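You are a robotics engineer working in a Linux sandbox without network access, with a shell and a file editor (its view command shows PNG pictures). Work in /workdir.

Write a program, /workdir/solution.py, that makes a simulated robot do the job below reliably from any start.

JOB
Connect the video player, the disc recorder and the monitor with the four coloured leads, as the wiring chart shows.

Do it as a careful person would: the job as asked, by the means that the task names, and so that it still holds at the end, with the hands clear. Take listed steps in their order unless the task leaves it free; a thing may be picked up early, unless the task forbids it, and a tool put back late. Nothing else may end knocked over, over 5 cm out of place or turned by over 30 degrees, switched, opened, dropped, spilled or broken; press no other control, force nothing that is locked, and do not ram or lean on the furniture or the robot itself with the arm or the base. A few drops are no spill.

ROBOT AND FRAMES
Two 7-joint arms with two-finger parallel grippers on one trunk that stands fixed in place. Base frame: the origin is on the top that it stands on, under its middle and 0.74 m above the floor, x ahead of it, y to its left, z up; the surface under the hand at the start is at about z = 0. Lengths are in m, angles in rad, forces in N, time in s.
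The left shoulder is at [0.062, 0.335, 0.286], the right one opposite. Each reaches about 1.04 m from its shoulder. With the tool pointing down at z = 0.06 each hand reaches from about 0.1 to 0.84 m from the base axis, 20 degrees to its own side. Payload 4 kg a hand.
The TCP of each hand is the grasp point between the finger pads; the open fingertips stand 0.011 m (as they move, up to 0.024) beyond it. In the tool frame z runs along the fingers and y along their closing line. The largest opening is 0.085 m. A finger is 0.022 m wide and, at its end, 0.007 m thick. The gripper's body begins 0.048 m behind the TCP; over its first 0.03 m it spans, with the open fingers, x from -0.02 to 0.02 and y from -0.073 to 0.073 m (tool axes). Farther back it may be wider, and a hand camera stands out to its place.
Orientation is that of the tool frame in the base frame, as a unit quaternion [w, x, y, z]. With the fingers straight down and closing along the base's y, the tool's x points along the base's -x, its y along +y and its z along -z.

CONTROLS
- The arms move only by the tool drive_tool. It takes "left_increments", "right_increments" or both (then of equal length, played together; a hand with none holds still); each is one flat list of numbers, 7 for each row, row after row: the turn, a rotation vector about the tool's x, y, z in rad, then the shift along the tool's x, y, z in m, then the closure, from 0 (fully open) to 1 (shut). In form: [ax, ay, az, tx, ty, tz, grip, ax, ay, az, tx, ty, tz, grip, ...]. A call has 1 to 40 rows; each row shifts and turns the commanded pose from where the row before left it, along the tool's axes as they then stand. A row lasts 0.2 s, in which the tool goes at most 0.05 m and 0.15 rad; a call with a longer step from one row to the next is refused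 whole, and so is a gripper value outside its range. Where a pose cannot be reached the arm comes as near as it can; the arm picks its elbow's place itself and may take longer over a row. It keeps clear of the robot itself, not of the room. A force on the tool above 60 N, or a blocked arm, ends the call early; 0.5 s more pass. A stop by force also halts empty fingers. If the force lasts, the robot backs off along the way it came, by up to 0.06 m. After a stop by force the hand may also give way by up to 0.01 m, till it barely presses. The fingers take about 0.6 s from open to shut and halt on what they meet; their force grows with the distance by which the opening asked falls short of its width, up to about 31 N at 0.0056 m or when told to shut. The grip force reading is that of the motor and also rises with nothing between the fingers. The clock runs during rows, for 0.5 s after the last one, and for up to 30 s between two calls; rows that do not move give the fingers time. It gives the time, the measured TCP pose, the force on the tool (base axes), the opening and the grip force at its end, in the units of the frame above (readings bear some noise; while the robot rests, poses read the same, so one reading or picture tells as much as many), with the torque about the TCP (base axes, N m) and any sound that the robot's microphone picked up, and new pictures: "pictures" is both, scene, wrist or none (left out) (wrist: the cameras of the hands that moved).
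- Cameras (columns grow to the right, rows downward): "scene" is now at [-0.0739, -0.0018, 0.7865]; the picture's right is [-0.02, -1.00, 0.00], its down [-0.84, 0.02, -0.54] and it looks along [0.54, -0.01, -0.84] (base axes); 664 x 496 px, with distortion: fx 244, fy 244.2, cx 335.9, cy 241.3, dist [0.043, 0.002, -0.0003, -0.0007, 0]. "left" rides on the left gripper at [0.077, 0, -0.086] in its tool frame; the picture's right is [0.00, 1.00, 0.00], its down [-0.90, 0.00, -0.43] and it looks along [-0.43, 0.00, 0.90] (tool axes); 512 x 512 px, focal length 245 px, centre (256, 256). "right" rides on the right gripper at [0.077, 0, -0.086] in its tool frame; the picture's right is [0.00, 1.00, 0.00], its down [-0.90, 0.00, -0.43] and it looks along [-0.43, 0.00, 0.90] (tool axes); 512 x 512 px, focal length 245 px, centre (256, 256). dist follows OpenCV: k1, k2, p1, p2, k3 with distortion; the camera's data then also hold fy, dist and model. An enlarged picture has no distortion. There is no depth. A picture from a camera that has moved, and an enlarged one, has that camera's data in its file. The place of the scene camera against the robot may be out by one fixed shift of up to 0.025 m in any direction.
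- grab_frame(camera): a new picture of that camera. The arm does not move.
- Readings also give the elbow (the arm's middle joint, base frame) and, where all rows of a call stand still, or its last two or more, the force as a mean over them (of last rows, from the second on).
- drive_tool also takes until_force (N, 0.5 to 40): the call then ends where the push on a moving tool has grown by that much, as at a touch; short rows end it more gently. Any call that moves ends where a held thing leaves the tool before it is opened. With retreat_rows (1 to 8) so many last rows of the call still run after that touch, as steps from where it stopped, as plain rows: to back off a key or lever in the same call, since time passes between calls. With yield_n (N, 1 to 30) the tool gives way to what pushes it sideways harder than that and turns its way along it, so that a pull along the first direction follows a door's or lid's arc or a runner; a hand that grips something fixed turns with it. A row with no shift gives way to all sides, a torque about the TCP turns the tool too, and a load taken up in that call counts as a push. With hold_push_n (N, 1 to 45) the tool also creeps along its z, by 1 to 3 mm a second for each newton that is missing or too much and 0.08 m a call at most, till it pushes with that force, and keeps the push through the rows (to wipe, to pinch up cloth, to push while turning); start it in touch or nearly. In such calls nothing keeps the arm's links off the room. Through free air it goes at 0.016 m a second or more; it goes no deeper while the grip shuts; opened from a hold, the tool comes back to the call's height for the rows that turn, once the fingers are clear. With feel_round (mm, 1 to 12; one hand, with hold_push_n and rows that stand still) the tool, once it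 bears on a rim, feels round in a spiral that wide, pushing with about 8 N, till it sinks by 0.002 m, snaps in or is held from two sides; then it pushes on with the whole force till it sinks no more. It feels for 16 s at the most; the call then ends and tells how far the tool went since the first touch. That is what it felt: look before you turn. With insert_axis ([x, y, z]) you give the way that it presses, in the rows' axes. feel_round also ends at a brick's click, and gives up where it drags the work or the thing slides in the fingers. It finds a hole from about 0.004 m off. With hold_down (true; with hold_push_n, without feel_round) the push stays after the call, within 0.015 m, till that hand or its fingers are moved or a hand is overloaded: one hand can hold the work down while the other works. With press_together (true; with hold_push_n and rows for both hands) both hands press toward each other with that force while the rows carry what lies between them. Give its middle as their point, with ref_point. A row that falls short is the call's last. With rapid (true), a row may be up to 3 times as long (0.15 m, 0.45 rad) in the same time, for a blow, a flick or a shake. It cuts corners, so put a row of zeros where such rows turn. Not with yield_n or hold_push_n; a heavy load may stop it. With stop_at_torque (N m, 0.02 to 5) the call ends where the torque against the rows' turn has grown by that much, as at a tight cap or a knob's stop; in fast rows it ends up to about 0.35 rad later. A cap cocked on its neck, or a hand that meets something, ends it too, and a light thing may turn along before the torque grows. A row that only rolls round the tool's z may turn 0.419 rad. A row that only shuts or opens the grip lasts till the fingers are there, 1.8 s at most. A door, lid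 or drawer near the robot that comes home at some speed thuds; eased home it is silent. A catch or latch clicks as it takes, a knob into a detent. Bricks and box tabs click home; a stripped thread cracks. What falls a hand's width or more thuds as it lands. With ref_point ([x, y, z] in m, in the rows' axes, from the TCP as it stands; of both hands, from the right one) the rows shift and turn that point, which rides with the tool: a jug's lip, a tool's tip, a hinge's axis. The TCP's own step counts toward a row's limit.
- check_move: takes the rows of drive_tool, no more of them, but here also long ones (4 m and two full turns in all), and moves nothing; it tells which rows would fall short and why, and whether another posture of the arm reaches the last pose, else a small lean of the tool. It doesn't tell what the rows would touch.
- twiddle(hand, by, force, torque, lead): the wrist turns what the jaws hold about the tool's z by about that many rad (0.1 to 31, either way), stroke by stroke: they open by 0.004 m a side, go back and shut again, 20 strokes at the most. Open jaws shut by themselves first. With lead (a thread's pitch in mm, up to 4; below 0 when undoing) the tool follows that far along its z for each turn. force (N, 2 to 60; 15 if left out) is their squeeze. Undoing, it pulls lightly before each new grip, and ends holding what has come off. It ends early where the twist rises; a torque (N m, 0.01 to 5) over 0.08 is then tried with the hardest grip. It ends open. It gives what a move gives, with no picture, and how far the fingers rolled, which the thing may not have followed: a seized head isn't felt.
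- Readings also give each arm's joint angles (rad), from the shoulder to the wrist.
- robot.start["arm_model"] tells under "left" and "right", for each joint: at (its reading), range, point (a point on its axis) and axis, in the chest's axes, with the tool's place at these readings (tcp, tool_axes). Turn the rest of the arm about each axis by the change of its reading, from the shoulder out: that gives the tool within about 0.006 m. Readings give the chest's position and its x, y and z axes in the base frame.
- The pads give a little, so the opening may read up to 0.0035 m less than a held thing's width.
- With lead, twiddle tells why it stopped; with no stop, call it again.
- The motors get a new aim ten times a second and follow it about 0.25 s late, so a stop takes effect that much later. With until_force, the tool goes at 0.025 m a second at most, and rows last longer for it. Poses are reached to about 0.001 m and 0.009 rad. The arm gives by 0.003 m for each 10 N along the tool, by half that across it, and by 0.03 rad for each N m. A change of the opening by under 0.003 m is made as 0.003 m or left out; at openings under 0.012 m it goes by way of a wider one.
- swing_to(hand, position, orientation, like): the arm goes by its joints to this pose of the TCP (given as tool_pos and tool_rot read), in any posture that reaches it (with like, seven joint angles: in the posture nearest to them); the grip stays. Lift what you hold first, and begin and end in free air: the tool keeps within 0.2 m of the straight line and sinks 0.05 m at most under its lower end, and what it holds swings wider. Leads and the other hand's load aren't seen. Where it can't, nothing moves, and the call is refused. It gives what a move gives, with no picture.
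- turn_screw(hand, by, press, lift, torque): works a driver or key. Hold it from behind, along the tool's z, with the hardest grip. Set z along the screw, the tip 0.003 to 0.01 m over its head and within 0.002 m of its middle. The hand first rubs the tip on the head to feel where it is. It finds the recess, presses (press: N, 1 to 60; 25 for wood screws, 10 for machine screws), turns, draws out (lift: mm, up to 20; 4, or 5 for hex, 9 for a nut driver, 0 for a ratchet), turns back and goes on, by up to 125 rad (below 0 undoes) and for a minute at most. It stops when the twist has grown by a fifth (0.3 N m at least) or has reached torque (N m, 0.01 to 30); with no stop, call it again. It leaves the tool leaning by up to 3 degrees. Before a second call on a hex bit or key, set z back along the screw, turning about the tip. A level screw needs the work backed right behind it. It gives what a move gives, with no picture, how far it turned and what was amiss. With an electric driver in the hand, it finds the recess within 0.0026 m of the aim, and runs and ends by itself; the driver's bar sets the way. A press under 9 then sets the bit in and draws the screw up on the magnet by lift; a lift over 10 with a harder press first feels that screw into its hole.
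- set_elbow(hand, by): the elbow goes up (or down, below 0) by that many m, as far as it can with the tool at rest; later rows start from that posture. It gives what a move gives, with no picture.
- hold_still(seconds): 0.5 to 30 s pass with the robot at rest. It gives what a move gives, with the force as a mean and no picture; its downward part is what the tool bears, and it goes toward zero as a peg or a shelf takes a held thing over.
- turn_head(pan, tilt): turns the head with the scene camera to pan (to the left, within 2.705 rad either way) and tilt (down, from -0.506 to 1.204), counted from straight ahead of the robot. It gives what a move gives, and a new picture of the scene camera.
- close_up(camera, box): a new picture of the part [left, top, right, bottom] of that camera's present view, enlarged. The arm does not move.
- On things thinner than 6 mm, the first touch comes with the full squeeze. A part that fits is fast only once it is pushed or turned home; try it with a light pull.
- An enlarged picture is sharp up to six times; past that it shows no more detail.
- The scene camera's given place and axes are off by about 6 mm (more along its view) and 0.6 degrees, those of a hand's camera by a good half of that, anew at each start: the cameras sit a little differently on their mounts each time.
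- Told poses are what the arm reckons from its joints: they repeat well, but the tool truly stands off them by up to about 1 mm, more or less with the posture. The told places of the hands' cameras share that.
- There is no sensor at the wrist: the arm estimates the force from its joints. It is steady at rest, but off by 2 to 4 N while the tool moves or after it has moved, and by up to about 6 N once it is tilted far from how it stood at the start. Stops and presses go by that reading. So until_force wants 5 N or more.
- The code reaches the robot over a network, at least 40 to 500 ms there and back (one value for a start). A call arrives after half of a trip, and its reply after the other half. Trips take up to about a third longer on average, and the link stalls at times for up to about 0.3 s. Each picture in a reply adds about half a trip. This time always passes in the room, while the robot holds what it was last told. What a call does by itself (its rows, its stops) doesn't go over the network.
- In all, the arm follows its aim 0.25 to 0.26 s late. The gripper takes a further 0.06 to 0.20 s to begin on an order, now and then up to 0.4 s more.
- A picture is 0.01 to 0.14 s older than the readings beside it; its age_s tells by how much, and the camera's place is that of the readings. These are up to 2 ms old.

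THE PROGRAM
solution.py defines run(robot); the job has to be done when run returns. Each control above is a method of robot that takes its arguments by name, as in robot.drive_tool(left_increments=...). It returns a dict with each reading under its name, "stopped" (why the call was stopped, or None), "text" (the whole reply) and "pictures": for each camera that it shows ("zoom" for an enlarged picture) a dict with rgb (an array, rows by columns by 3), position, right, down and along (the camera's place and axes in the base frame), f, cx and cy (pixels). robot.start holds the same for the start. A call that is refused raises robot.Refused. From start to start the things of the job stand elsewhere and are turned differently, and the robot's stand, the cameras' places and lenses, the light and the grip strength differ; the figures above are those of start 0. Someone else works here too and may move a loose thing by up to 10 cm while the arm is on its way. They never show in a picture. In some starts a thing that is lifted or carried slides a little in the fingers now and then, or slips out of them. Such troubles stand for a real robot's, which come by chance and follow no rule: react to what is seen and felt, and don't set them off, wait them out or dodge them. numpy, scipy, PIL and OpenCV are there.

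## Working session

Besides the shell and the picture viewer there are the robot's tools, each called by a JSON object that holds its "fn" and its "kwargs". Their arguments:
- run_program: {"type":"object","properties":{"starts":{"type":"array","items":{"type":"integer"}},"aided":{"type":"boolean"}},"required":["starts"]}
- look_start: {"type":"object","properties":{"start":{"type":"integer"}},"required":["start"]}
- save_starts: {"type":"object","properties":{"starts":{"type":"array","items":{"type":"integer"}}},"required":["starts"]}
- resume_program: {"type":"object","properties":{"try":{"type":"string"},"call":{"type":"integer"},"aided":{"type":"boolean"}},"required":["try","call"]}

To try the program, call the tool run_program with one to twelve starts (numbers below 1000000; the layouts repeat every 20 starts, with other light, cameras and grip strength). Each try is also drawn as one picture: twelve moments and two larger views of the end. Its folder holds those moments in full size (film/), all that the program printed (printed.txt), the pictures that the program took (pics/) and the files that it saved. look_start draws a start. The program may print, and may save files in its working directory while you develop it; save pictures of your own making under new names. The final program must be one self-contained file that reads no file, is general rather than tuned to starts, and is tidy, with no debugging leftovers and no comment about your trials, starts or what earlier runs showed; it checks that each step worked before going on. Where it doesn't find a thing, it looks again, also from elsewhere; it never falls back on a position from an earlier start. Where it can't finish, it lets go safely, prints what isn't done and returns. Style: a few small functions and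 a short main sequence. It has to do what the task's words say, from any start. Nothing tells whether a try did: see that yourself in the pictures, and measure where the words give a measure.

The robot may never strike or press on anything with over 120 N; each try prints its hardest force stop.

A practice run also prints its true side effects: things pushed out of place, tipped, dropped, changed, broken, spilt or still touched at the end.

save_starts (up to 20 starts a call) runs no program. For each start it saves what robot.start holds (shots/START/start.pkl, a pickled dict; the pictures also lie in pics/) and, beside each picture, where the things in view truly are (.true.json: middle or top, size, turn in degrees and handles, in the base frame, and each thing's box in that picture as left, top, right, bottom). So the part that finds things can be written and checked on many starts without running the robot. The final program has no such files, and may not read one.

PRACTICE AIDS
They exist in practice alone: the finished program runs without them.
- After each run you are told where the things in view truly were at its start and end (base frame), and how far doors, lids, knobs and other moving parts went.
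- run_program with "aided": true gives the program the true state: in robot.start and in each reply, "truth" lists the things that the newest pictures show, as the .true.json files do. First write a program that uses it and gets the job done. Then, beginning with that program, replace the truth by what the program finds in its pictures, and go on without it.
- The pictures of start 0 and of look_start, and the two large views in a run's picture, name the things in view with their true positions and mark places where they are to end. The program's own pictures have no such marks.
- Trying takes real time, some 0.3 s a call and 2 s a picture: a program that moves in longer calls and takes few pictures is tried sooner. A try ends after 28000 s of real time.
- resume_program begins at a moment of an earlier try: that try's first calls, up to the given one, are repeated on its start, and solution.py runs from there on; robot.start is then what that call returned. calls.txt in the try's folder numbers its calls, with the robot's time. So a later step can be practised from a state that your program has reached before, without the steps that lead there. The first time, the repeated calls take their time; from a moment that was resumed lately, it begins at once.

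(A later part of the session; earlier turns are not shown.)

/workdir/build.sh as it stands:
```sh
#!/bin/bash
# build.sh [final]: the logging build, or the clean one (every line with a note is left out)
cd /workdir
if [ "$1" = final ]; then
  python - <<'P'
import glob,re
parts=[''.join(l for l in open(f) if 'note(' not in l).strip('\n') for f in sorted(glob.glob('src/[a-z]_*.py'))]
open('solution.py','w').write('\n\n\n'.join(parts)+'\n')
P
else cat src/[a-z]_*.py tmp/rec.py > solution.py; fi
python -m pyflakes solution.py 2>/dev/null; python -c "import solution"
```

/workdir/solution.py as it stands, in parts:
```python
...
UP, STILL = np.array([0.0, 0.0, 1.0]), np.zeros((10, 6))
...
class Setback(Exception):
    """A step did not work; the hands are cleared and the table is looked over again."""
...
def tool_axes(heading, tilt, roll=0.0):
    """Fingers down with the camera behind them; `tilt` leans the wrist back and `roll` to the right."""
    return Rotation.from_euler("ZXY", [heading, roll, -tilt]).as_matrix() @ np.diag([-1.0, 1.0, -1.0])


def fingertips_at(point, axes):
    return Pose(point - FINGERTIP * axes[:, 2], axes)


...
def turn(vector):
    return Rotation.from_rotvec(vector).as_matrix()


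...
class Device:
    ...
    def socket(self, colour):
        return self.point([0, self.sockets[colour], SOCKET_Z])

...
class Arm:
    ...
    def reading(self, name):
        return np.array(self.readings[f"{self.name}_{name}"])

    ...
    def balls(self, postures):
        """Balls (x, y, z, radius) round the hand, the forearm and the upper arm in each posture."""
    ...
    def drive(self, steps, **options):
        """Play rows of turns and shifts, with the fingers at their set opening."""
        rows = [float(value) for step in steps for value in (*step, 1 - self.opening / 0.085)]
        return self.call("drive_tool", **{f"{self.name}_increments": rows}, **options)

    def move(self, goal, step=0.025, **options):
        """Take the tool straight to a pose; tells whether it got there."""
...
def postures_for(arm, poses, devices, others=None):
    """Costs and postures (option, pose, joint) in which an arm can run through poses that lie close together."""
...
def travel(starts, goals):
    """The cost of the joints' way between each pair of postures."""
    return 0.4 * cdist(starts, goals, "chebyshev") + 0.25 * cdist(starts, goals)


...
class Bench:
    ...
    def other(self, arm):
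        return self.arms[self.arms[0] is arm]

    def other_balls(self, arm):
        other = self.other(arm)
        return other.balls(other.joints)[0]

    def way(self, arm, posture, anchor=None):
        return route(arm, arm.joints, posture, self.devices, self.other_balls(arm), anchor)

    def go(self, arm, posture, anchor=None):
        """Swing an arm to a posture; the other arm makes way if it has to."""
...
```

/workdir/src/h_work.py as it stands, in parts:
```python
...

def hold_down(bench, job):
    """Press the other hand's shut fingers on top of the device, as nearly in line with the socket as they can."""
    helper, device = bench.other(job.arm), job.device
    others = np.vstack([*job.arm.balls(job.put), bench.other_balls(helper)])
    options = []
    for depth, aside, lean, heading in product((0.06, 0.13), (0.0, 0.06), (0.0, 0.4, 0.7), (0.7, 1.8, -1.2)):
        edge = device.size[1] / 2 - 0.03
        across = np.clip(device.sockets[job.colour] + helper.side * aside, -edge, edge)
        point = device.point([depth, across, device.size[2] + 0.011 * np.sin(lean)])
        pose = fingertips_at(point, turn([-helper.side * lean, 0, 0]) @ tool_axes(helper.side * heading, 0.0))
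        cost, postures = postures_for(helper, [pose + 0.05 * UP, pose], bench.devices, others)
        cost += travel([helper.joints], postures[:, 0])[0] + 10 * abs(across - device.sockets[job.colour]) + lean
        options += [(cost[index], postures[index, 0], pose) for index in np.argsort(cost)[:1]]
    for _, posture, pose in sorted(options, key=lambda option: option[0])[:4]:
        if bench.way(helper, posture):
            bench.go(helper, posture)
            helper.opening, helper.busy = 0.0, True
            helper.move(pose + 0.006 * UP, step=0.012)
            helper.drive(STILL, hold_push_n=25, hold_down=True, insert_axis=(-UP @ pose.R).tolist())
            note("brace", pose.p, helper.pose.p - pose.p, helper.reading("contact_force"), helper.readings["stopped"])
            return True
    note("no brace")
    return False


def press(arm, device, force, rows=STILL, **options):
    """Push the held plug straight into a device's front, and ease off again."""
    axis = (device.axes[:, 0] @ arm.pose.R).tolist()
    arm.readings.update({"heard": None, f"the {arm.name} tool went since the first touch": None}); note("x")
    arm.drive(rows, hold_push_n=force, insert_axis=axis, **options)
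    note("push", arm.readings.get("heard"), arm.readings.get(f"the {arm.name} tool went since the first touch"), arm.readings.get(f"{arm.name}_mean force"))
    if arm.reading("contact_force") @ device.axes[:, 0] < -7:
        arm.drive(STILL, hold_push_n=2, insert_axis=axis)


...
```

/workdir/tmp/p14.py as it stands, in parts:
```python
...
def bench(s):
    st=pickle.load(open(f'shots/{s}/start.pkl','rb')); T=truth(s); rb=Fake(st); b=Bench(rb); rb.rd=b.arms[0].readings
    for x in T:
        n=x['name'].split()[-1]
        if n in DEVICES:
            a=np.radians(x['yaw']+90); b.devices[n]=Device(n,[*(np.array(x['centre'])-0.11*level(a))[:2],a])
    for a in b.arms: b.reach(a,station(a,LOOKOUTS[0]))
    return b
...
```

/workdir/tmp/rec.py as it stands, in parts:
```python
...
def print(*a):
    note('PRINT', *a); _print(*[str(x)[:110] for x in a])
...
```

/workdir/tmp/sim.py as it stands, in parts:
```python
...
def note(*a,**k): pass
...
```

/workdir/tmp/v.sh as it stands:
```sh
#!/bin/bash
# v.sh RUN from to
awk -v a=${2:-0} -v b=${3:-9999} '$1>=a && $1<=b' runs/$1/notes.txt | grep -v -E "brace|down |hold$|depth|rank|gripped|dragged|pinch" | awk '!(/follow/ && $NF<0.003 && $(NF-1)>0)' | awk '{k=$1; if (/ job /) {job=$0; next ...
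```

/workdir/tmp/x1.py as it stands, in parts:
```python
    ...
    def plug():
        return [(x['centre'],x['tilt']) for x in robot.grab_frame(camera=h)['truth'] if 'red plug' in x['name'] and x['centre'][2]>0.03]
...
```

```bash
cd /workdir && grep "brace" runs/02[78]*/notes.txt | python -c "
import sys,re,numpy as np
for l in sys.stdin:
    g=re.findall(r'\[([^\]]*)\]',l); F=[float(x) for x in g[1].split()+g[2].split()]
    if F[5]<22 or abs(F[2])>0.002: print(l[5:170].strip())
"
```

```text
027_start29/notes.txt: 397 t=939.5 brace [0.471 -0.181 0.258] [-0.0005 -0.0002 -0.0515] [-0.200 -2.000 1.700] None
027_start29/notes.txt: 440 t=1037.6 brace [0.471 -0.181 0.258] [0.0005 -0.0005 -0.0522] [-0.300 -2.100 1.000] None
027_start29/notes.txt: 465 t=1084.2 brace [0.471 -0.181 0.258] [-0.0003 -0.0001 -0.0530] [-0.600 -1.200 0.700] None
027_start29/notes.txt: 542 t=1273.1 brace [0.471 -0.172 0.260] [0.0006 0.0010 -0.0546] [-1.400 0.0000 2.600] None
027_start29/notes.txt: 565 t=1319.2 brace [0.471 -0.172 0.260] [0.0004 -0.0002 -0.0543] [0.900 0.800 2.800] None
027_start29/notes.txt: 601 t=1399.6 brace [0.471 -0.181 0.258] [-0.0005 0.0005 -0.0502] [0.800 -1.100 2.200] None
027_start29/notes.txt: 626 t=1445.3 brace [0.471 -0.181 0.258] [-0.0004 0.0001 -0.0511] [0.100 -1.000 1.600] None
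027_start29/notes.txt: 670 t=1545.2 brace [0.471 -0.181 0.258] [-0.0003 -0.0006 -0.0513] [-0.800 -0.800 0.800] None
027_start29/notes.txt: 709 t=1626.5 brace [0.471 -0.181 0.258] [-0.0008 0.0001 -0.0510] [-0.200 -1.300 2.300] None
027_start30/notes.txt: 437 t=1000.4 brace [0.526 -0.242 0.260] [0.0003 0.0000 -0.0043] [-6.100 8.300 24] None
027_start30/notes.txt: 642 t=1459.3 brace [0.526 -0.242 0.260] [-0.0005 0.0008 -0.0047] [-6.000 8.700 25] None
```

```bash
cd /workdir && python - <<'E'
p='src/h_work.py'; s=open(p).read()
i=s.index('def hold_down('); j=s.index('def press(')
s=s[:i]+'''def plan_brace(bench, job):
    """A start posture and a pose for the other hand on top of the device, as nearly in line with the socket as it can."""
    helper, device = bench.other(job.arm), job.device
    others = np.vstack([*job.arm.balls(job.put), bench.other_balls(helper)])
    options = []
    for depth, aside, lean, heading in product((0.06, 0.13), (0.0, 0.06), (0.0, 0.4, 0.7), (0.7, 1.8, -1.2)):
        edge = device.size[1] / 2 - 0.03
        across = np.clip(device.sockets[job.colour] + helper.side * aside, -edge, edge)
        point = device.point([depth, across, device.size[2] + 0.011 * np.sin(lean)])
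        pose = fingertips_at(point, turn([-helper.side * lean, 0, 0]) @ tool_axes(helper.side * heading, 0.0))
        cost, postures = postures_for(helper, [pose + 0.05 * UP, pose], bench.devices, others)
        cost += travel([helper.joints], postures[:, 0])[0] + 10 * abs(across - device.sockets[job.colour]) + lean
        options += [(cost[index], postures[index, 0], pose) for index in np.argsort(cost)[:1]]
    for _, posture, pose in sorted(options, key=lambda option: option[0])[:8]:
        if bench.way(helper, posture):
            return posture, pose
    raise Setback(f"the {helper.name} hand cannot get to the top of the {device.name}")


def hold_down(bench, job):
    """Press the other hand's shut fingers on top of the device, so that it does not slide away from the plug."""
    helper = bench.other(job.arm)
    posture, pose = plan_brace(bench, job)
    bench.go(helper, posture)
    helper.opening, helper.busy = 0.0, True
    helper.move(pose + 0.006 * UP, step=0.012)
    helper.drive(STILL, hold_push_n=25, hold_down=True, insert_axis=(-UP @ pose.R).tolist())
    note("brace", pose.p, helper.pose.p - pose.p, helper.reading("contact_force"), helper.readings["stopped"])
    if helper.reading("contact_force")[2] < 12:
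        raise Setback(f"the {helper.name} hand does not bear on the {job.device.name}")


'''+s[j:]
s=s.replace('"""A start posture and a pose for the other hand on top of the device, as nearly in line with the socket as it can."""','"""A start posture and a pose for the other hand on top of the device, nearly in line with the socket."""')
open(p,'w').write(s)
E
bash build.sh final; python tmp/lint.py | tail -3; awk 'length>120{print FILENAME": "FNR": "length}' solution.py; bash build.sh; python tmp/sim.py 13 | cut -c1-130
```

```text
Bench unused methods []
117 functions; longest [(21, 'likeness'), (21, 'outline'), (23, 'pull_clear'), (24, 'drops_for'), (25, 'plan_drag'), (28, 'spot_socket')]
no doc ['__init__', '__init__', '__init__', 'call', '__init__', 'run']
13 [True, True, True, True, True, True, True, True] [ 1.15 -0.48  0.48  2.04  0.23  1.39  2.21]
    red player [0.12 0.22 0.01] 101 right 0.33 0.0 carry 1.0 brace the left hand does not bear on the player [True, True] swing 24
    white player [0.24 0.28 0.01] 94 right 0.45 0.25 carry 0.9 brace the left hand does not bear on the player [True, True] swing 
    yellow player [0.29 0.28 0.01] 92 NONE [np.float64(-0.019), np.float64(-0.018)]
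    yellow recorder [ 0.31 -0.17  0.01] -89 NONE [np.float64(-0.012), np.float64(-0.011)]
    white recorder [ 0.27 -0.16  0.01] -87 right 0.2 -0.25 carry 0.7 brace the left hand does not bear on the recorder [True, True
    red recorder [ 0.19 -0.22  0.01] -82 left 0.33 0.0 carry 1.0 brace the right hand does not bear on the recorder [True, True] s
```

{"fn": "run_program", "kwargs": {"starts": [73,93,113,75,60,69,70,65,58,54,41,42]}}

```text
start 73: the program ran to its end; ended at 762 s after 348 calls; force stops 0; side effects: none; picture: runs/029_start73/film.png
truly, at the start (base frame, m): yellow lead middle [0.302, 0.054, 0.003]; yellow plug middle [0.292, 0.276, 0.006], turned 2.0 degrees; yellow plug middle [0.307, -0.169, 0.006], turned -179.0 degrees; white lead middle [0.253, 0.059, 0.003]; white plug middle [0.237, 0.281, 0.006], turned 4.0 degrees; white plug middle [0.266, -0.164, 0.006], turned -177.0 degrees; red lead middle [0.155, -0.004, 0.003]; red plug middle [0.118, 0.216, 0.006], turned 11.0 degrees; red plug middle [0.189, -0.224, 0.006], turned -172.0 degrees; blue lead middle [0.14, -0.211, 0.003]; blue plug middle [0.159, 0.011, 0.006], turned -174.0 degrees; video monitor middle [0.426, -0.453, 0.117], turned -96.0 degrees; disc recorder middle [0.468, -0.18, 0.055], turned -90.0 degrees; video player middle [0.459, 0.177, 0.05], turned -82.0 degrees
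truly, at the end (base frame, m): yellow lead middle [0.236, 0.002, 0.021]; yellow plug middle [0.344, 0.12, 0.042], turned -80.0 degrees; yellow plug middle [0.346, -0.076, 0.042], turned -90.0 degrees; white lead middle [0.237, -0.031, 0.022]; white plug middle [0.352, 0.07, 0.042], turned -79.0 degrees; white plug middle [0.346, -0.126, 0.042], turned -93.0 degrees; red lead middle [0.242, -0.078, 0.022]; red plug middle [0.359, 0.021, 0.042], turned -78.0 degrees; red plug middle [0.346, -0.176, 0.042], turned 92.0 degrees; blue lead middle [0.217, -0.313, 0.019]; blue plug middle [0.346, -0.241, 0.042], turned 82.0 degrees; blue plug middle [0.312, -0.37, 0.042], turned 84.0 degrees; video monitor middle [0.426, -0.453, 0.117], turned -96.0 degrees; video player middle [0.459, 0.177, 0.05], turned -82.0 degrees; disc recorder middle [0.468, -0.18, 0.055], turned -90.0 degrees
Setback: there is no room for the fingers at the blue plug
Setback: there is no room for the fingers at the blue plug

start 93: the program ran to its end; ended at 1460 s after 734 calls; force stops 6, the hardest at 63 N; side effects: av player was pushed out of place; av recorder was pushed out of place; picture: runs/029_start93/film.png
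truly, at the start (base frame, m): yellow lead middle [0.302, 0.054, 0.003]; yellow plug middle [0.292, 0.276, 0.006], turned 2.0 degrees; yellow plug middle [0.307, -0.169, 0.006], turned -179.0 degrees; white lead middle [0.253, 0.059, 0.003]; white plug middle [0.237, 0.281, 0.006], turned 4.0 degrees; white plug middle [0.266, -0.164, 0.006], turned -177.0 degrees; red lead middle [0.155, -0.004, 0.003]; red plug middle [0.118, 0.216, 0.006], turned 11.0 degrees; red plug middle [0.189, -0.224, 0.006], turned -172.0 degrees; blue lead middle [0.14, -0.211, 0.003]; blue plug middle [0.159, 0.011, 0.006], turned -174.0 degrees; video monitor middle [0.426, -0.453, 0.117], turned -96.0 degrees; disc recorder middle [0.468, -0.18, 0.055], turned -90.0 degrees; video player middle [0.459, 0.177, 0.05], turned -82.0 degrees; leaflet middle [0.734, -0.1, 0.133], turned 90.0 degrees
truly, at the end (base frame, m): yellow lead middle [0.271, 0.283, 0.018]; yellow plug middle [0.32, 0.375, 0.042], turned -114.0 degrees; yellow plug middle [0.403, 0.147, 0.042], turned -154.0 degrees; white lead middle [0.236, 0.257, 0.02]; white plug middle [0.296, 0.331, 0.042], turned -114.0 degrees; white plug middle [0.36, 0.122, 0.042], turned -152.0 degrees; red lead middle [0.208, 0.229, 0.05]; red plug middle [0.268, 0.289, 0.042], turned 50.0 degrees; red plug middle [0.316, 0.098, 0.042], turned 36.0 degrees; blue lead middle [0.181, -0.258, 0.018]; blue plug middle [0.221, -0.075, 0.007], turned 7.0 degrees; blue plug middle [0.312, -0.37, 0.042], turned -96.0 degrees; video monitor middle [0.426, -0.453, 0.117], turned -96.0 degrees; video player middle [0.446, 0.352, 0.05], turned -119.0 degrees; disc recorder middle [0.374, -0.011, 0.055], turned -150.0 degrees
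Setback: the blue lead is caught on something
Setback: the way to the recorder's blue socket is blocked
Setback: the left arm did not get to the planned posture
Setback: the left arm did not get to the planned posture
Setback: the blue lead is caught on something
Setback: the blue lead is caught on something
Setback: the blue lead is caught on something
Setback: the fingers did not get down to the table
Setback: the left arm did not get to the planned posture
Setback: the left arm did not get to the planned posture
Setback: the fingers did not get down to the table
Setback: the right hand does not bear on the recorder
Setback: the fingers did not get down to the table
Setback: the right hand does not bear on the recorder
Setback: the fingers did not get down to the table
Setback: the left arm did not get to the planned posture
Setback: the right hand does not bear on the recorder
Setback: the right hand does not bear on the recorder
Not done: the blue plug is not in the recorder.

start 113: the program ran to its end; ended at 542 s after 287 calls; force stops 0; side effects: none; picture: runs/029_start113/film.png
truly, at the start (base frame, m): yellow lead middle [0.302, 0.054, 0.003]; yellow plug middle [0.292, 0.277, 0.006], turned 3.0 degrees; yellow plug middle [0.307, -0.169, 0.006], turned -179.0 degrees; white lead middle [0.253, 0.059, 0.003]; white plug middle [0.237, 0.281, 0.006], turned 4.0 degrees; white plug middle [0.266, -0.164, 0.006], turned -177.0 degrees; red lead middle [0.155, -0.004, 0.003]; red plug middle [0.118, 0.216, 0.006], turned 11.0 degrees; red plug middle [0.189, -0.224, 0.006], turned -172.0 degrees; blue lead middle [0.14, -0.211, 0.003]; blue plug middle [0.158, 0.011, 0.006], turned -174.0 degrees; blue plug middle [0.119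, -0.433, 0.006], turned 172.0 degrees; video player middle [0.459, 0.177, 0.05], turned -82.0 degrees; video monitor middle [0.426, -0.453, 0.117], turned -96.0 degrees; disc recorder middle [0.468, -0.18, 0.055], turned -90.0 degrees; leaflet middle [0.734, -0.1, 0.133], turned 90.0 degrees
truly, at the end (base frame, m): yellow lead middle [0.233, 0.017, 0.021]; yellow plug middle [0.344, 0.12, 0.042], turned -79.0 degrees; yellow plug middle [0.346, -0.076, 0.042], turned -91.0 degrees; white lead middle [0.237, -0.026, 0.023]; white plug middle [0.352, 0.07, 0.042], turned 96.0 degrees; white plug middle [0.346, -0.126, 0.042], turned -91.0 degrees; red lead middle [0.255, -0.115, 0.024]; red plug middle [0.359, 0.021, 0.042], turned -80.0 degrees; red plug middle [0.346, -0.176, 0.042], turned -92.0 degrees; blue lead middle [0.246, -0.246, 0.032]; blue plug middle [0.346, -0.241, 0.042], turned 90.0 degrees; blue plug middle [0.312, -0.37, 0.042], turned 84.0 degrees; video monitor middle [0.426, -0.453, 0.117], turned -96.0 degrees; video player middle [0.459, 0.177, 0.05], turned -82.0 degrees; disc recorder middle [0.468, -0.18, 0.055], turned -90.0 degrees

start 75: the program ran to its end; ended at 735 s after 349 calls; force stops 0; side effects: none; picture: runs/029_start75/film.png
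truly, at the start (base frame, m): yellow lead middle [0.354, -0.072, 0.003]; yellow plug middle [0.386, 0.149, 0.006], turned -10.0 degrees; yellow plug middle [0.307, -0.29, 0.006], turned 163.0 degrees; white lead middle [0.331, 0.014, 0.003]; white plug middle [0.348, 0.236, 0.006], turned -3.0 degrees; white plug middle [0.294, -0.206, 0.006], turned 167.0 degrees; red lead middle [0.242, -0.096, 0.003]; red plug middle [0.281, 0.123, 0.006], turned -13.0 degrees; red plug middle [0.181, -0.308, 0.006], turned 156.0 degrees; blue lead middle [0.205, -0.173, 0.003]; blue plug middle [0.213, 0.047, 0.006], turned -15.0 degrees; blue plug middle [0.203, -0.392, 0.006], turned 168.0 degrees; video player middle [0.563, 0.172, 0.05], turned -91.0 degrees; video monitor middle [0.585, -0.445, 0.117], turned -90.0 degrees; disc recorder middle [0.561, -0.18, 0.055], turned -93.0 degrees
truly, at the end (base frame, m): yellow lead middle [0.332, 0.031, 0.026]; yellow plug middle [0.44, 0.135, 0.042], turned -92.0 degrees; yellow plug middle [0.445, -0.068, 0.042], turned -95.0 degrees; white lead middle [0.33, -0.015, 0.022]; white plug middle [0.439, 0.085, 0.042], turned -89.0 degrees; white plug middle [0.442, -0.118, 0.042], turned -94.0 degrees; red lead middle [0.329, -0.069, 0.021]; red plug middle [0.438, 0.035, 0.042], turned -88.0 degrees; red plug middle [0.439, -0.168, 0.042], turned 95.0 degrees; blue lead middle [0.382, -0.254, 0.021]; blue plug middle [0.435, -0.233, 0.042], turned -93.0 degrees; blue plug middle [0.463, -0.375, 0.042], turned 89.0 degrees; disc recorder middle [0.561, -0.18, 0.055], turned -93.0 degrees; video player middle [0.563, 0.172, 0.05], turned -91.0 degrees; video monitor middle [0.585, -0.445, 0.117], turned -90.0 degrees
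Setback: the player's yellow socket is not before the plug
Setback: the yellow plug is not where it was
Setback: the yellow plug is not where it was

start 60: the program ran to its end; ended at 784 s after 384 calls; force stops 0; side effects: none; picture: runs/029_start60/film.png
truly, at the start (base frame, m): yellow lead middle [0.397, 0.128, 0.003]; yellow plug middle [0.379, 0.35, 0.006], turned 5.0 degrees; yellow plug middle [0.427, -0.092, 0.006], turned -169.0 degrees; white lead middle [0.407, -0.052, 0.004]; white plug middle [0.433, 0.152, 0.006], turned -162.0 degrees; white plug middle [0.356, -0.264, 0.006], turned 1.0 degrees; red lead middle [0.369, -0.023, 0.003]; red plug middle [0.372, 0.196, 0.006], turned -16.0 degrees; red plug middle [0.414, -0.24, 0.006], turned -169.0 degrees; blue lead middle [0.24, -0.124, 0.003]; blue plug middle [0.215, 0.098, 0.006], turned 7.0 degrees; blue plug middle [0.261, -0.346, 0.006], turned -175.0 degrees; video player middle [0.585, 0.27, 0.05], turned -90.0 degrees; disc recorder middle [0.585, -0.075, 0.055], turned -90.0 degrees; video monitor middle [0.585, -0.344, 0.117], turned -89.0 degrees
truly, at the end (base frame, m): yellow lead middle [0.359, 0.132, 0.025]; yellow plug middle [0.463, 0.23, 0.042], turned 86.0 degrees; yellow plug middle [0.465, 0.031, 0.042], turned 91.0 degrees; white lead middle [0.372, 0.049, 0.018]; white plug middle [0.463, 0.18, 0.042], turned 90.0 degrees; white plug middle [0.464, -0.019, 0.042], turned 89.0 degrees; red lead middle [0.356, 0.018, 0.021]; red plug middle [0.463, 0.13, 0.042], turned -90.0 degrees; red plug middle [0.464, -0.069, 0.042], turned -95.0 degrees; blue lead middle [0.375, -0.153, 0.027]; blue plug middle [0.464, -0.134, 0.042], turned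 -89.0 degrees; blue plug middle [0.461, -0.275, 0.042], turned -93.0 degrees; video monitor middle [0.585, -0.344, 0.117], turned -89.0 degrees; video player middle [0.585, 0.27, 0.05], turned -90.0 degrees
Setback: there is no room for the fingers at the yellow plug
Setback: there is no room for the fingers at the yellow plug
Setback: there is no room for the fingers at the yellow plug
Setback: there is no room for the fingers at the yellow plug

start 69: the program ran to its end; ended at 801 s after 373 calls; force stops 0; side effects: none; picture: runs/029_start69/film.png
truly, at the start (base frame, m): yellow lead middle [0.365, 0.193, 0.003]; yellow plug middle [0.386, 0.415, 0.006], turned -5.0 degrees; yellow plug middle [0.341, -0.028, 0.006], turned 174.0 degrees; white lead middle [0.289, 0.211, 0.003]; white plug middle [0.288, 0.434, 0.006], turned 0.0 degrees; white plug middle [0.286, -0.012, 0.006], turned 179.0 degrees; red lead middle [0.168, 0.047, 0.003]; red plug middle [0.208, 0.265, 0.006], turned -6.0 degrees; red plug middle [0.121, -0.171, 0.006], turned 168.0 degrees; blue lead middle [0.165, 0.174, 0.003]; blue plug middle [0.184, -0.048, 0.006], turned -172.0 degrees; disc recorder middle [0.526, 0.017, 0.055], turned -92.0 degrees; video monitor middle [0.509, -0.257, 0.117], turned -98.0 degrees; video player middle [0.535, 0.37, 0.05], turned -90.0 degrees
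truly, at the end (base frame, m): yellow lead middle [0.3, 0.226, 0.021]; yellow plug middle [0.413, 0.33, 0.042], turned 90.0 degrees; yellow plug middle [0.407, 0.125, 0.042], turned -101.0 degrees; white lead middle [0.299, 0.181, 0.021]; white plug middle [0.413, 0.28, 0.042], turned 88.0 degrees; white plug middle [0.405, 0.075, 0.042], turned -129.0 degrees; red lead middle [0.299, 0.12, 0.024]; red plug middle [0.413, 0.23, 0.042], turned -89.0 degrees; red plug middle [0.404, 0.025, 0.042], turned -95.0 degrees; blue lead middle [0.289, -0.097, 0.021]; blue plug middle [0.402, -0.04, 0.042], turned 88.0 degrees; blue plug middle [0.4, -0.169, 0.042], turned 81.0 degrees; video monitor middle [0.51, -0.257, 0.117], turned -99.0 degrees; video player middle [0.535, 0.37, 0.05], turned -90.0 degrees
Setback: the right hand does not hold what it should
Setback: the yellow lead is caught on something
Setback: there is no room for the fingers at the blue plug
Setback: there is no room for the fingers at the blue plug

start 70: the program ran to its end; ended at 524 s after 268 calls; force stops 0; side effects: none; picture: runs/029_start70/film.png
truly, at the start (base frame, m): yellow lead middle [0.391, 0.114, 0.003]; yellow plug middle [0.37, 0.336, 0.006], turned 4.0 degrees; yellow plug middle [0.41, -0.108, 0.006], turned -175.0 degrees; white lead middle [0.401, 0.005, 0.003]; white plug middle [0.425, 0.227, 0.006], turned -6.0 degrees; white plug middle [0.372, -0.216, 0.006], turned 172.0 degrees; red lead middle [0.26, 0.054, 0.003]; red plug middle [0.223, 0.274, 0.006], turned 10.0 degrees; red plug middle [0.293, -0.166, 0.006], turned -172.0 degrees; blue lead middle [0.193, -0.161, 0.003]; blue plug middle [0.189, 0.062, 0.006], turned 1.0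 degrees; blue plug middle [0.192, -0.384, 0.006], turned 180.0 degrees; disc recorder middle [0.567, -0.083, 0.055], turned -89.0 degrees; video monitor middle [0.571, -0.353, 0.117], turned -96.0 degrees; video player middle [0.587, 0.266, 0.05], turned -89.0 degrees
truly, at the end (base frame, m): yellow lead middle [0.348, 0.106, 0.022]; yellow plug middle [0.465, 0.223, 0.042], turned 1.0 degrees; yellow plug middle [0.444, 0.019, 0.042], turned -91.0 degrees; white lead middle [0.346, 0.074, 0.021]; white plug middle [0.466, 0.174, 0.042], turned -89.0 degrees; white plug middle [0.445, -0.031, 0.042], turned -90.0 degrees; red lead middle [0.351, 0.043, 0.025]; red plug middle [0.467, 0.124, 0.042], turned -88.0 degrees; red plug middle [0.446, -0.081, 0.042], turned -90.0 degrees; blue lead middle [0.334, -0.211, 0.022]; blue plug middle [0.448, -0.146, 0.042], turned -88.0 degrees; blue plug middle [0.457, -0.27, 0.042], turned -99.0 degrees; video monitor middle [0.571, -0.353, 0.117], turned -96.0 degrees; video player middle [0.587, 0.266, 0.05], turned -89.0 degrees

start 65: the program ran to its end; ended at 517 s after 251 calls; force stops 0; side effects: none; picture: runs/029_start65/film.png
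truly, at the start (base frame, m): yellow lead middle [0.409, 0.029, 0.003]; yellow plug middle [0.393, 0.252, 0.006], turned 4.0 degrees; yellow plug middle [0.42, -0.193, 0.006], turned -177.0 degrees; white lead middle [0.369, 0.11, 0.003]; white plug middle [0.367, 0.333, 0.006], turned 1.0 degrees; white plug middle [0.366, -0.113, 0.006], turned 179.0 degrees; red lead middle [0.337, -0.055, 0.003]; red plug middle [0.299, 0.164, 0.006], turned 10.0 degrees; red plug middle [0.372, -0.276, 0.006], turned -172.0 degrees; blue lead middle [0.213, 0.094, 0.003]; blue plug middle [0.206, 0.316, 0.006], turned 2.0 degrees; blue plug middle [0.217, -0.129, 0.006], turned -179.0 degrees; video player middle [0.559, 0.279, 0.05], turned -87.0 degrees; disc recorder middle [0.585, -0.075, 0.055], turned -90.0 degrees; video monitor middle [0.584, -0.339, 0.117], turned -90.0 degrees
truly, at the end (base frame, m): yellow lead middle [0.342, 0.123, 0.021]; yellow plug middle [0.44, 0.232, 0.042], turned 90.0 degrees; yellow plug middle [0.464, 0.03, 0.042], turned -92.0 degrees; white lead middle [0.343, 0.078, 0.021]; white plug middle [0.442, 0.182, 0.042], turned 92.0 degrees; white plug middle [0.464, -0.02, 0.042], turned -92.0 degrees; red lead middle [0.344, 0.026, 0.021]; red plug middle [0.445, 0.132, 0.042], turned 76.0 degrees; red plug middle [0.464, -0.07, 0.042], turned -92.0 degrees; blue lead middle [0.346, -0.204, 0.02]; blue plug middle [0.463, -0.135, 0.042], turned 90.0 degrees; blue plug middle [0.462, -0.269, 0.042], turned 108.0 degrees; video monitor middle [0.584, -0.339, 0.117], turned -90.0 degrees; video player middle [0.559, 0.279, 0.05], turned -87.0 degrees

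start 58: the program ran to its end; ended at 510 s after 261 calls; force stops 0; side effects: none; picture: runs/029_start58/film.png
truly, at the start (base frame, m): yellow lead middle [0.404, 0.099, 0.003]; yellow plug middle [0.419, 0.321, 0.006], turned -5.0 degrees; yellow plug middle [0.414, -0.123, 0.006], turned -169.0 degrees; white lead middle [0.368, -0.056, 0.003]; white plug middle [0.367, 0.167, 0.006], turned 0.0 degrees; white plug middle [0.365, -0.279, 0.006], turned 179.0 degrees; red lead middle [0.255, -0.051, 0.004]; red plug middle [0.216, 0.161, 0.006], turned 27.0 degrees; red plug middle [0.244, -0.272, 0.006], turned -167.0 degrees; blue lead middle [0.25, -0.161, 0.003]; blue plug middle [0.191, 0.053, 0.006], turned 16.0 degrees; blue plug middle [0.351, -0.356, 0.006], turned -143.0 degrees; video monitor middle [0.549, -0.402, 0.117], turned -93.0 degrees; disc recorder middle [0.569, -0.116, 0.055], turned -87.0 degrees; video player middle [0.578, 0.225, 0.05], turned -88.0 degrees
truly, at the end (base frame, m): yellow lead middle [0.339, 0.083, 0.02]; yellow plug middle [0.457, 0.181, 0.042], turned -88.0 degrees; yellow plug middle [0.441, -0.018, 0.042], turned -88.0 degrees; white lead middle [0.34, 0.032, 0.023]; white plug middle [0.459, 0.131, 0.042], turned -85.0 degrees; white plug middle [0.444, -0.068, 0.042], turned -86.0 degrees; red lead middle [0.343, -0.017, 0.021]; red plug middle [0.461, 0.081, 0.042], turned -84.0 degrees; red plug middle [0.447, -0.118, 0.042], turned 96.0 degrees; blue lead middle [0.325, -0.252, 0.021]; blue plug middle [0.45, -0.183, 0.042], turned -91.0 degrees; blue plug middle [0.434, -0.324, 0.042], turned 86.0 degrees; video monitor middle [0.551, -0.402, 0.117], turned -94.0 degrees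; video player middle [0.578, 0.225, 0.05], turned -88.0 degrees

start 54: the program ran to its end; ended at 495 s after 258 calls; force stops 0; side effects: none; picture: runs/029_start54/film.png
truly, at the start (base frame, m): yellow lead middle [0.389, -0.024, 0.003]; yellow plug middle [0.398, 0.199, 0.006], turned -2.0 degrees; yellow plug middle [0.375, -0.247, 0.006], turned 176.0 degrees; white lead middle [0.276, -0.118, 0.003]; white plug middle [0.263, 0.105, 0.006], turned 4.0 degrees; white plug middle [0.286, -0.341, 0.006], turned -178.0 degrees; red lead middle [0.22, -0.039, 0.003]; red plug middle [0.263, 0.179, 0.006], turned -11.0 degrees; red plug middle [0.174, -0.258, 0.006], turned 167.0 degrees; blue lead middle [0.176, -0.125, 0.003]; blue plug middle [0.213, 0.095, 0.006], turned -10.0 degrees; blue plug middle [0.134, -0.344, 0.006], turned 169.0 degrees; video monitor middle [0.558, -0.397, 0.117], turned -99.0 degrees; video player middle [0.584, 0.226, 0.05], turned -91.0 degrees; disc recorder middle [0.584, -0.116, 0.055], turned -91.0 degrees
truly, at the end (base frame, m): yellow lead middle [0.353, 0.091, 0.02]; yellow plug middle [0.461, 0.189, 0.042], turned 88.0 degrees; yellow plug middle [0.465, -0.009, 0.042], turned -94.0 degrees; white lead middle [0.351, 0.041, 0.021]; white plug middle [0.46, 0.139, 0.042], turned -72.0 degrees; white plug middle [0.464, -0.059, 0.042], turned -93.0 degrees; red lead middle [0.353, -0.024, 0.021]; red plug middle [0.46, 0.088, 0.042], turned -86.0 degrees; red plug middle [0.463, -0.109, 0.042], turned -92.0 degrees; blue lead middle [0.358, -0.198, 0.02]; blue plug middle [0.462, -0.174, 0.042], turned 88.0 degrees; blue plug middle [0.449, -0.309, 0.042], turned 83.0 degrees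; video monitor middle [0.559, -0.397, 0.117], turned -99.0 degrees; video player middle [0.584, 0.226, 0.05], turned -91.0 degrees

start 41: the program ran to its end; ended at 547 s after 293 calls; force stops 0; side effects: none; picture: runs/029_start41/film.png
truly, at the start (base frame, m): yellow lead middle [0.413, 0.111, 0.003]; yellow plug middle [0.369, 0.327, 0.006], turned 17.0 degrees; yellow plug middle [0.424, -0.111, 0.006], turned -177.0 degrees; white lead middle [0.385, 0.016, 0.003]; white plug middle [0.371, 0.237, 0.006], turned 1.0 degrees; white plug middle [0.408, -0.205, 0.006], turned -175.0 degrees; red lead middle [0.3, 0.111, 0.003]; red plug middle [0.298, 0.334, 0.006], turned 1.0 degrees; red plug middle [0.298, -0.112, 0.006], turned 179.0 degrees; blue lead middle [0.199, -0.011, 0.003]; blue plug middle [0.189, 0.212, 0.006], turned 3.0 degrees; blue plug middle [0.204, -0.234, 0.006], turned -179.0 degrees; video player middle [0.552, 0.272, 0.05], turned -92.0 degrees; video monitor middle [0.55, -0.351, 0.117], turned -91.0 degrees; disc recorder middle [0.571, -0.076, 0.055], turned -92.0 degrees
truly, at the end (base frame, m): yellow lead middle [0.354, 0.1, 0.022]; yellow plug middle [0.428, 0.236, 0.042], turned 87.0 degrees; yellow plug middle [0.453, 0.034, 0.042], turned -93.0 degrees; white lead middle [0.331, 0.074, 0.021]; white plug middle [0.427, 0.186, 0.042], turned 86.0 degrees; white plug middle [0.451, -0.016, 0.042], turned -98.0 degrees; red lead middle [0.329, 0.046, 0.022]; red plug middle [0.425, 0.136, 0.042], turned 86.0 degrees; red plug middle [0.449, -0.066, 0.042], turned -95.0 degrees; blue lead middle [0.323, -0.2, 0.022]; blue plug middle [0.447, -0.131, 0.042], turned -91.0 degrees; blue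 plug middle [0.431, -0.277, 0.042], turned -93.0 degrees; video monitor middle [0.551, -0.35, 0.117], turned -91.0 degrees; video player middle [0.552, 0.272, 0.05], turned -92.0 degrees
Setback: there is no room for the fingers at the yellow plug

start 42: the program ran to its end; ended at 514 s after 263 calls; force stops 0; side effects: none; picture: runs/029_start42/film.png
truly, at the start (base frame, m): yellow lead middle [0.408, 0.133, 0.003]; yellow plug middle [0.382, 0.355, 0.006], turned 7.0 degrees; yellow plug middle [0.429, -0.089, 0.006], turned -174.0 degrees; white lead middle [0.337, 0.056, 0.003]; white plug middle [0.365, 0.278, 0.006], turned -7.0 degrees; white plug middle [0.305, -0.164, 0.006], turned 172.0 degrees; red lead middle [0.275, -0.046, 0.003]; red plug middle [0.311, 0.174, 0.006], turned -9.0 degrees; red plug middle [0.236, -0.266, 0.006], turned 169.0 degrees; blue lead middle [0.215, -0.058, 0.003]; blue plug middle [0.244, 0.163, 0.006], turned -7.0 degrees; blue plug middle [0.182, -0.279, 0.006], turned 171.0 degrees; video player middle [0.561, 0.28, 0.05], turned -84.0 degrees; disc recorder middle [0.569, -0.08, 0.055], turned -88.0 degrees; video monitor middle [0.527, -0.384, 0.117], turned -110.0 degrees
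truly, at the end (base frame, m): yellow lead middle [0.336, 0.116, 0.026]; yellow plug middle [0.444, 0.228, 0.042], turned -84.0 degrees; yellow plug middle [0.444, 0.022, 0.042], turned -88.0 degrees; white lead middle [0.337, 0.071, 0.023]; white plug middle [0.449, 0.178, 0.042], turned -81.0 degrees; white plug middle [0.446, -0.028, 0.042], turned -91.0 degrees; red lead middle [0.34, 0.027, 0.023]; red plug middle [0.454, 0.128, 0.042], turned -77.0 degrees; red plug middle [0.448, -0.078, 0.042], turned -89.0 degrees; blue lead middle [0.326, -0.198, 0.022]; blue plug middle [0.45, -0.143, 0.042], turned -88.0 degrees; blue plug middle [0.436, -0.276, 0.042], turned -112.0 degrees; video monitor middle [0.527, -0.384, 0.117], turned -110.0 degrees; video player middle [0.562, 0.28, 0.05], turned -84.0 degrees
```

```bash
cd /workdir; tmp/v.sh 029_start93 185 440 175 | head -70
```

```text
 196 t=361.1 standoff 0.501 [0.0008 -0.0002 0.0000]
 198 t=366.9 push snap [0.0140 -0.0007 0.0004] [-16 1.560 1.480]
 208 t=380.2 drag blue left 0.556 plug [0.119 -0.453] -96 at [0.111 -0.214] -105 0.150 [0.120 0.120] 0.0000
 225 t=437.0 drag blue left 1.207 plug [0.154 -0.360] -119 at [0.160 -0.353] -135 0.350 [0.0600 0.0300] 0.700
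 233 t=460.6    [drive_tool] stopped in row 2 (left hand): the force on the tool changed by as much as was asked; the commanded pose now lies on the row's line, as far along a
 237 t=464.6 PRINT Setback: the blue lead is caught on something
 246 t=482.7 follow recorder 0 0.0000
 246 t=482.7 follow monitor 0 0.0000
 250 t=489.1 job blue recorder left -2.346 0.200 -0.250 [0.279 0.0058] 23 0.500
 252 t=495.1 hover [0.280 0.0072] 23 0.0136
 265 t=518.8    [drive_tool] stopped in row 4 (left hand): the arm was blocked; the commanded pose is now the measured one | heard None
 271 t=527.8 PRINT Setback: the way to the recorder's blue socket is blocked
 275 t=533.4 follow recorder 0 0.0000
 275 t=533.4 check red recorder [-0.0309] [-0.0000]
 275 t=533.4 check white recorder [0.0202] [-0.0000]
 275 t=533.4 check yellow recorder [-0.0359] [-0.0000]
 275 t=533.4 check red player [-0.0263 -0.0332] [-0.0000 -0.906]
 275 t=533.4 check white player [0.0582] [-0.0932 0.0000]
 275 t=533.4 check yellow player [0.0483] [-0.0000]
 279 t=538.6 follow recorder 0 0.0000
 279 t=538.6 follow monitor 0 0.0000
 279 t=538.6 check red recorder [-0.0058] []
 279 t=538.6 check white recorder [0.0218] []
 279 t=538.6 check yellow player [0.0054] []
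 283 t=544.8 follow recorder 0 0.0000
 283 t=544.8 check red recorder [-0.0110] [-0.0000]
 283 t=544.8 check white recorder [0.0191 0.0168] [0.0000 0.0000]
 283 t=544.8 check yellow recorder [-0.0471 -0.0584] [-0.0000 -0.0000]
 283 t=544.8 check red player [-0.0472 -0.0584] [-0.0000 -0.0000]
 283 t=544.8 check white player [0.0633 0.0229] [0.0000 -0.0014]
 283 t=544.8 check yellow player [-0.0060 -0.0390] [-0.0000 -0.0000]
 283 t=544.8 job blue monitor left 0.983 0.200 -0.700 [0.140 -0.122] -102 1.200
 284 t=552.7    [swing_to] stopped (left hand): the force on the tool passed its limit at 60 N (the readings are from after the stop); the commanded pose is now the measured o
 284 t=552.7 PRINT Setback: the left arm did not get to the planned posture
 288 t=559.0 follow recorder 0 0.0000
 288 t=559.0 check red recorder [0.0014] [-0.0000]
 288 t=559.0 check white recorder [0.0223] [-0.0000]
 288 t=559.0 check yellow recorder [-0.0434] [-0.0000 -0.730]
 288 t=559.0 check red player [-0.0327 -0.0327] [-0.0000 -0.844]
 288 t=559.0 check white player [0.225] [-0.0000 0.0000]
 288 t=559.0 check yellow player [-0.0034] [-0.0000]
 292 t=564.1 follow recorder 0 0.0000
 292 t=564.1 follow monitor 0 0.0000
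 292 t=564.1 check red recorder [0.0144] []
 292 t=564.1 check white recorder [0.0215] []
 292 t=564.1 check yellow player [0.0044] []
 296 t=570.3 follow recorder 0 0.0000
 296 t=570.3 check red recorder [-0.0058] [-0.0000]
 296 t=570.3 check white recorder [0.0174 0.0175] [0.0000 0.0000]
 296 t=570.3 check yellow recorder [-0.0462 -0.0623] [-0.0000 -0.0000]
 296 t=570.3 check red player [-0.0481 -0.0672] [-0.0000 -0.746]
 296 t=570.3 check white player [0.0475 0.0271] [-0.0000 -0.0009]
 296 t=570.3 check yellow player [-0.0032 -0.0771] [-0.0000 -0.0000]
 296 t=570.3 job blue monitor left 0.876 0.200 -0.700 [0.140 -0.122] -102 1.200
 298 t=578.7    [swing_to] stopped (left hand): the force on the tool passed its limit at 60 N (the readings are from after the stop); the commanded pose is now the measured o
 298 t=578.7 PRINT Setback: the left arm did not get to the planned posture
 302 t=585.1 follow recorder 0 0.0000
 302 t=585.1 check red recorder [-0.0071] [-0.0000]
 302 t=585.1 check white recorder [0.0210] [-0.0000]
 302 t=585.1 check yellow recorder [-0.0421] [-0.0000 -0.797]
 302 t=585.1 check red player [-0.0352 -0.0346] [-1.107 -0.0000]
 302 t=585.1 check white player [0.220] [-0.0929 0.0000]
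 302 t=585.1 check yellow player [-0.0103] [-0.0000]
 306 t=590.2 follow recorder 0 0.0000
 306 t=590.2 follow monitor 0 0.0000
 306 t=590.2 check red recorder [0.0101] []
 306 t=590.2 check white recorder [0.0243] []
 306 t=590.2 check yellow player [-0.0041] []
 310 t=596.5 follow recorder 0 0.0000
 310 t=596.5 check red recorder [0.0021] [-3.533]
```

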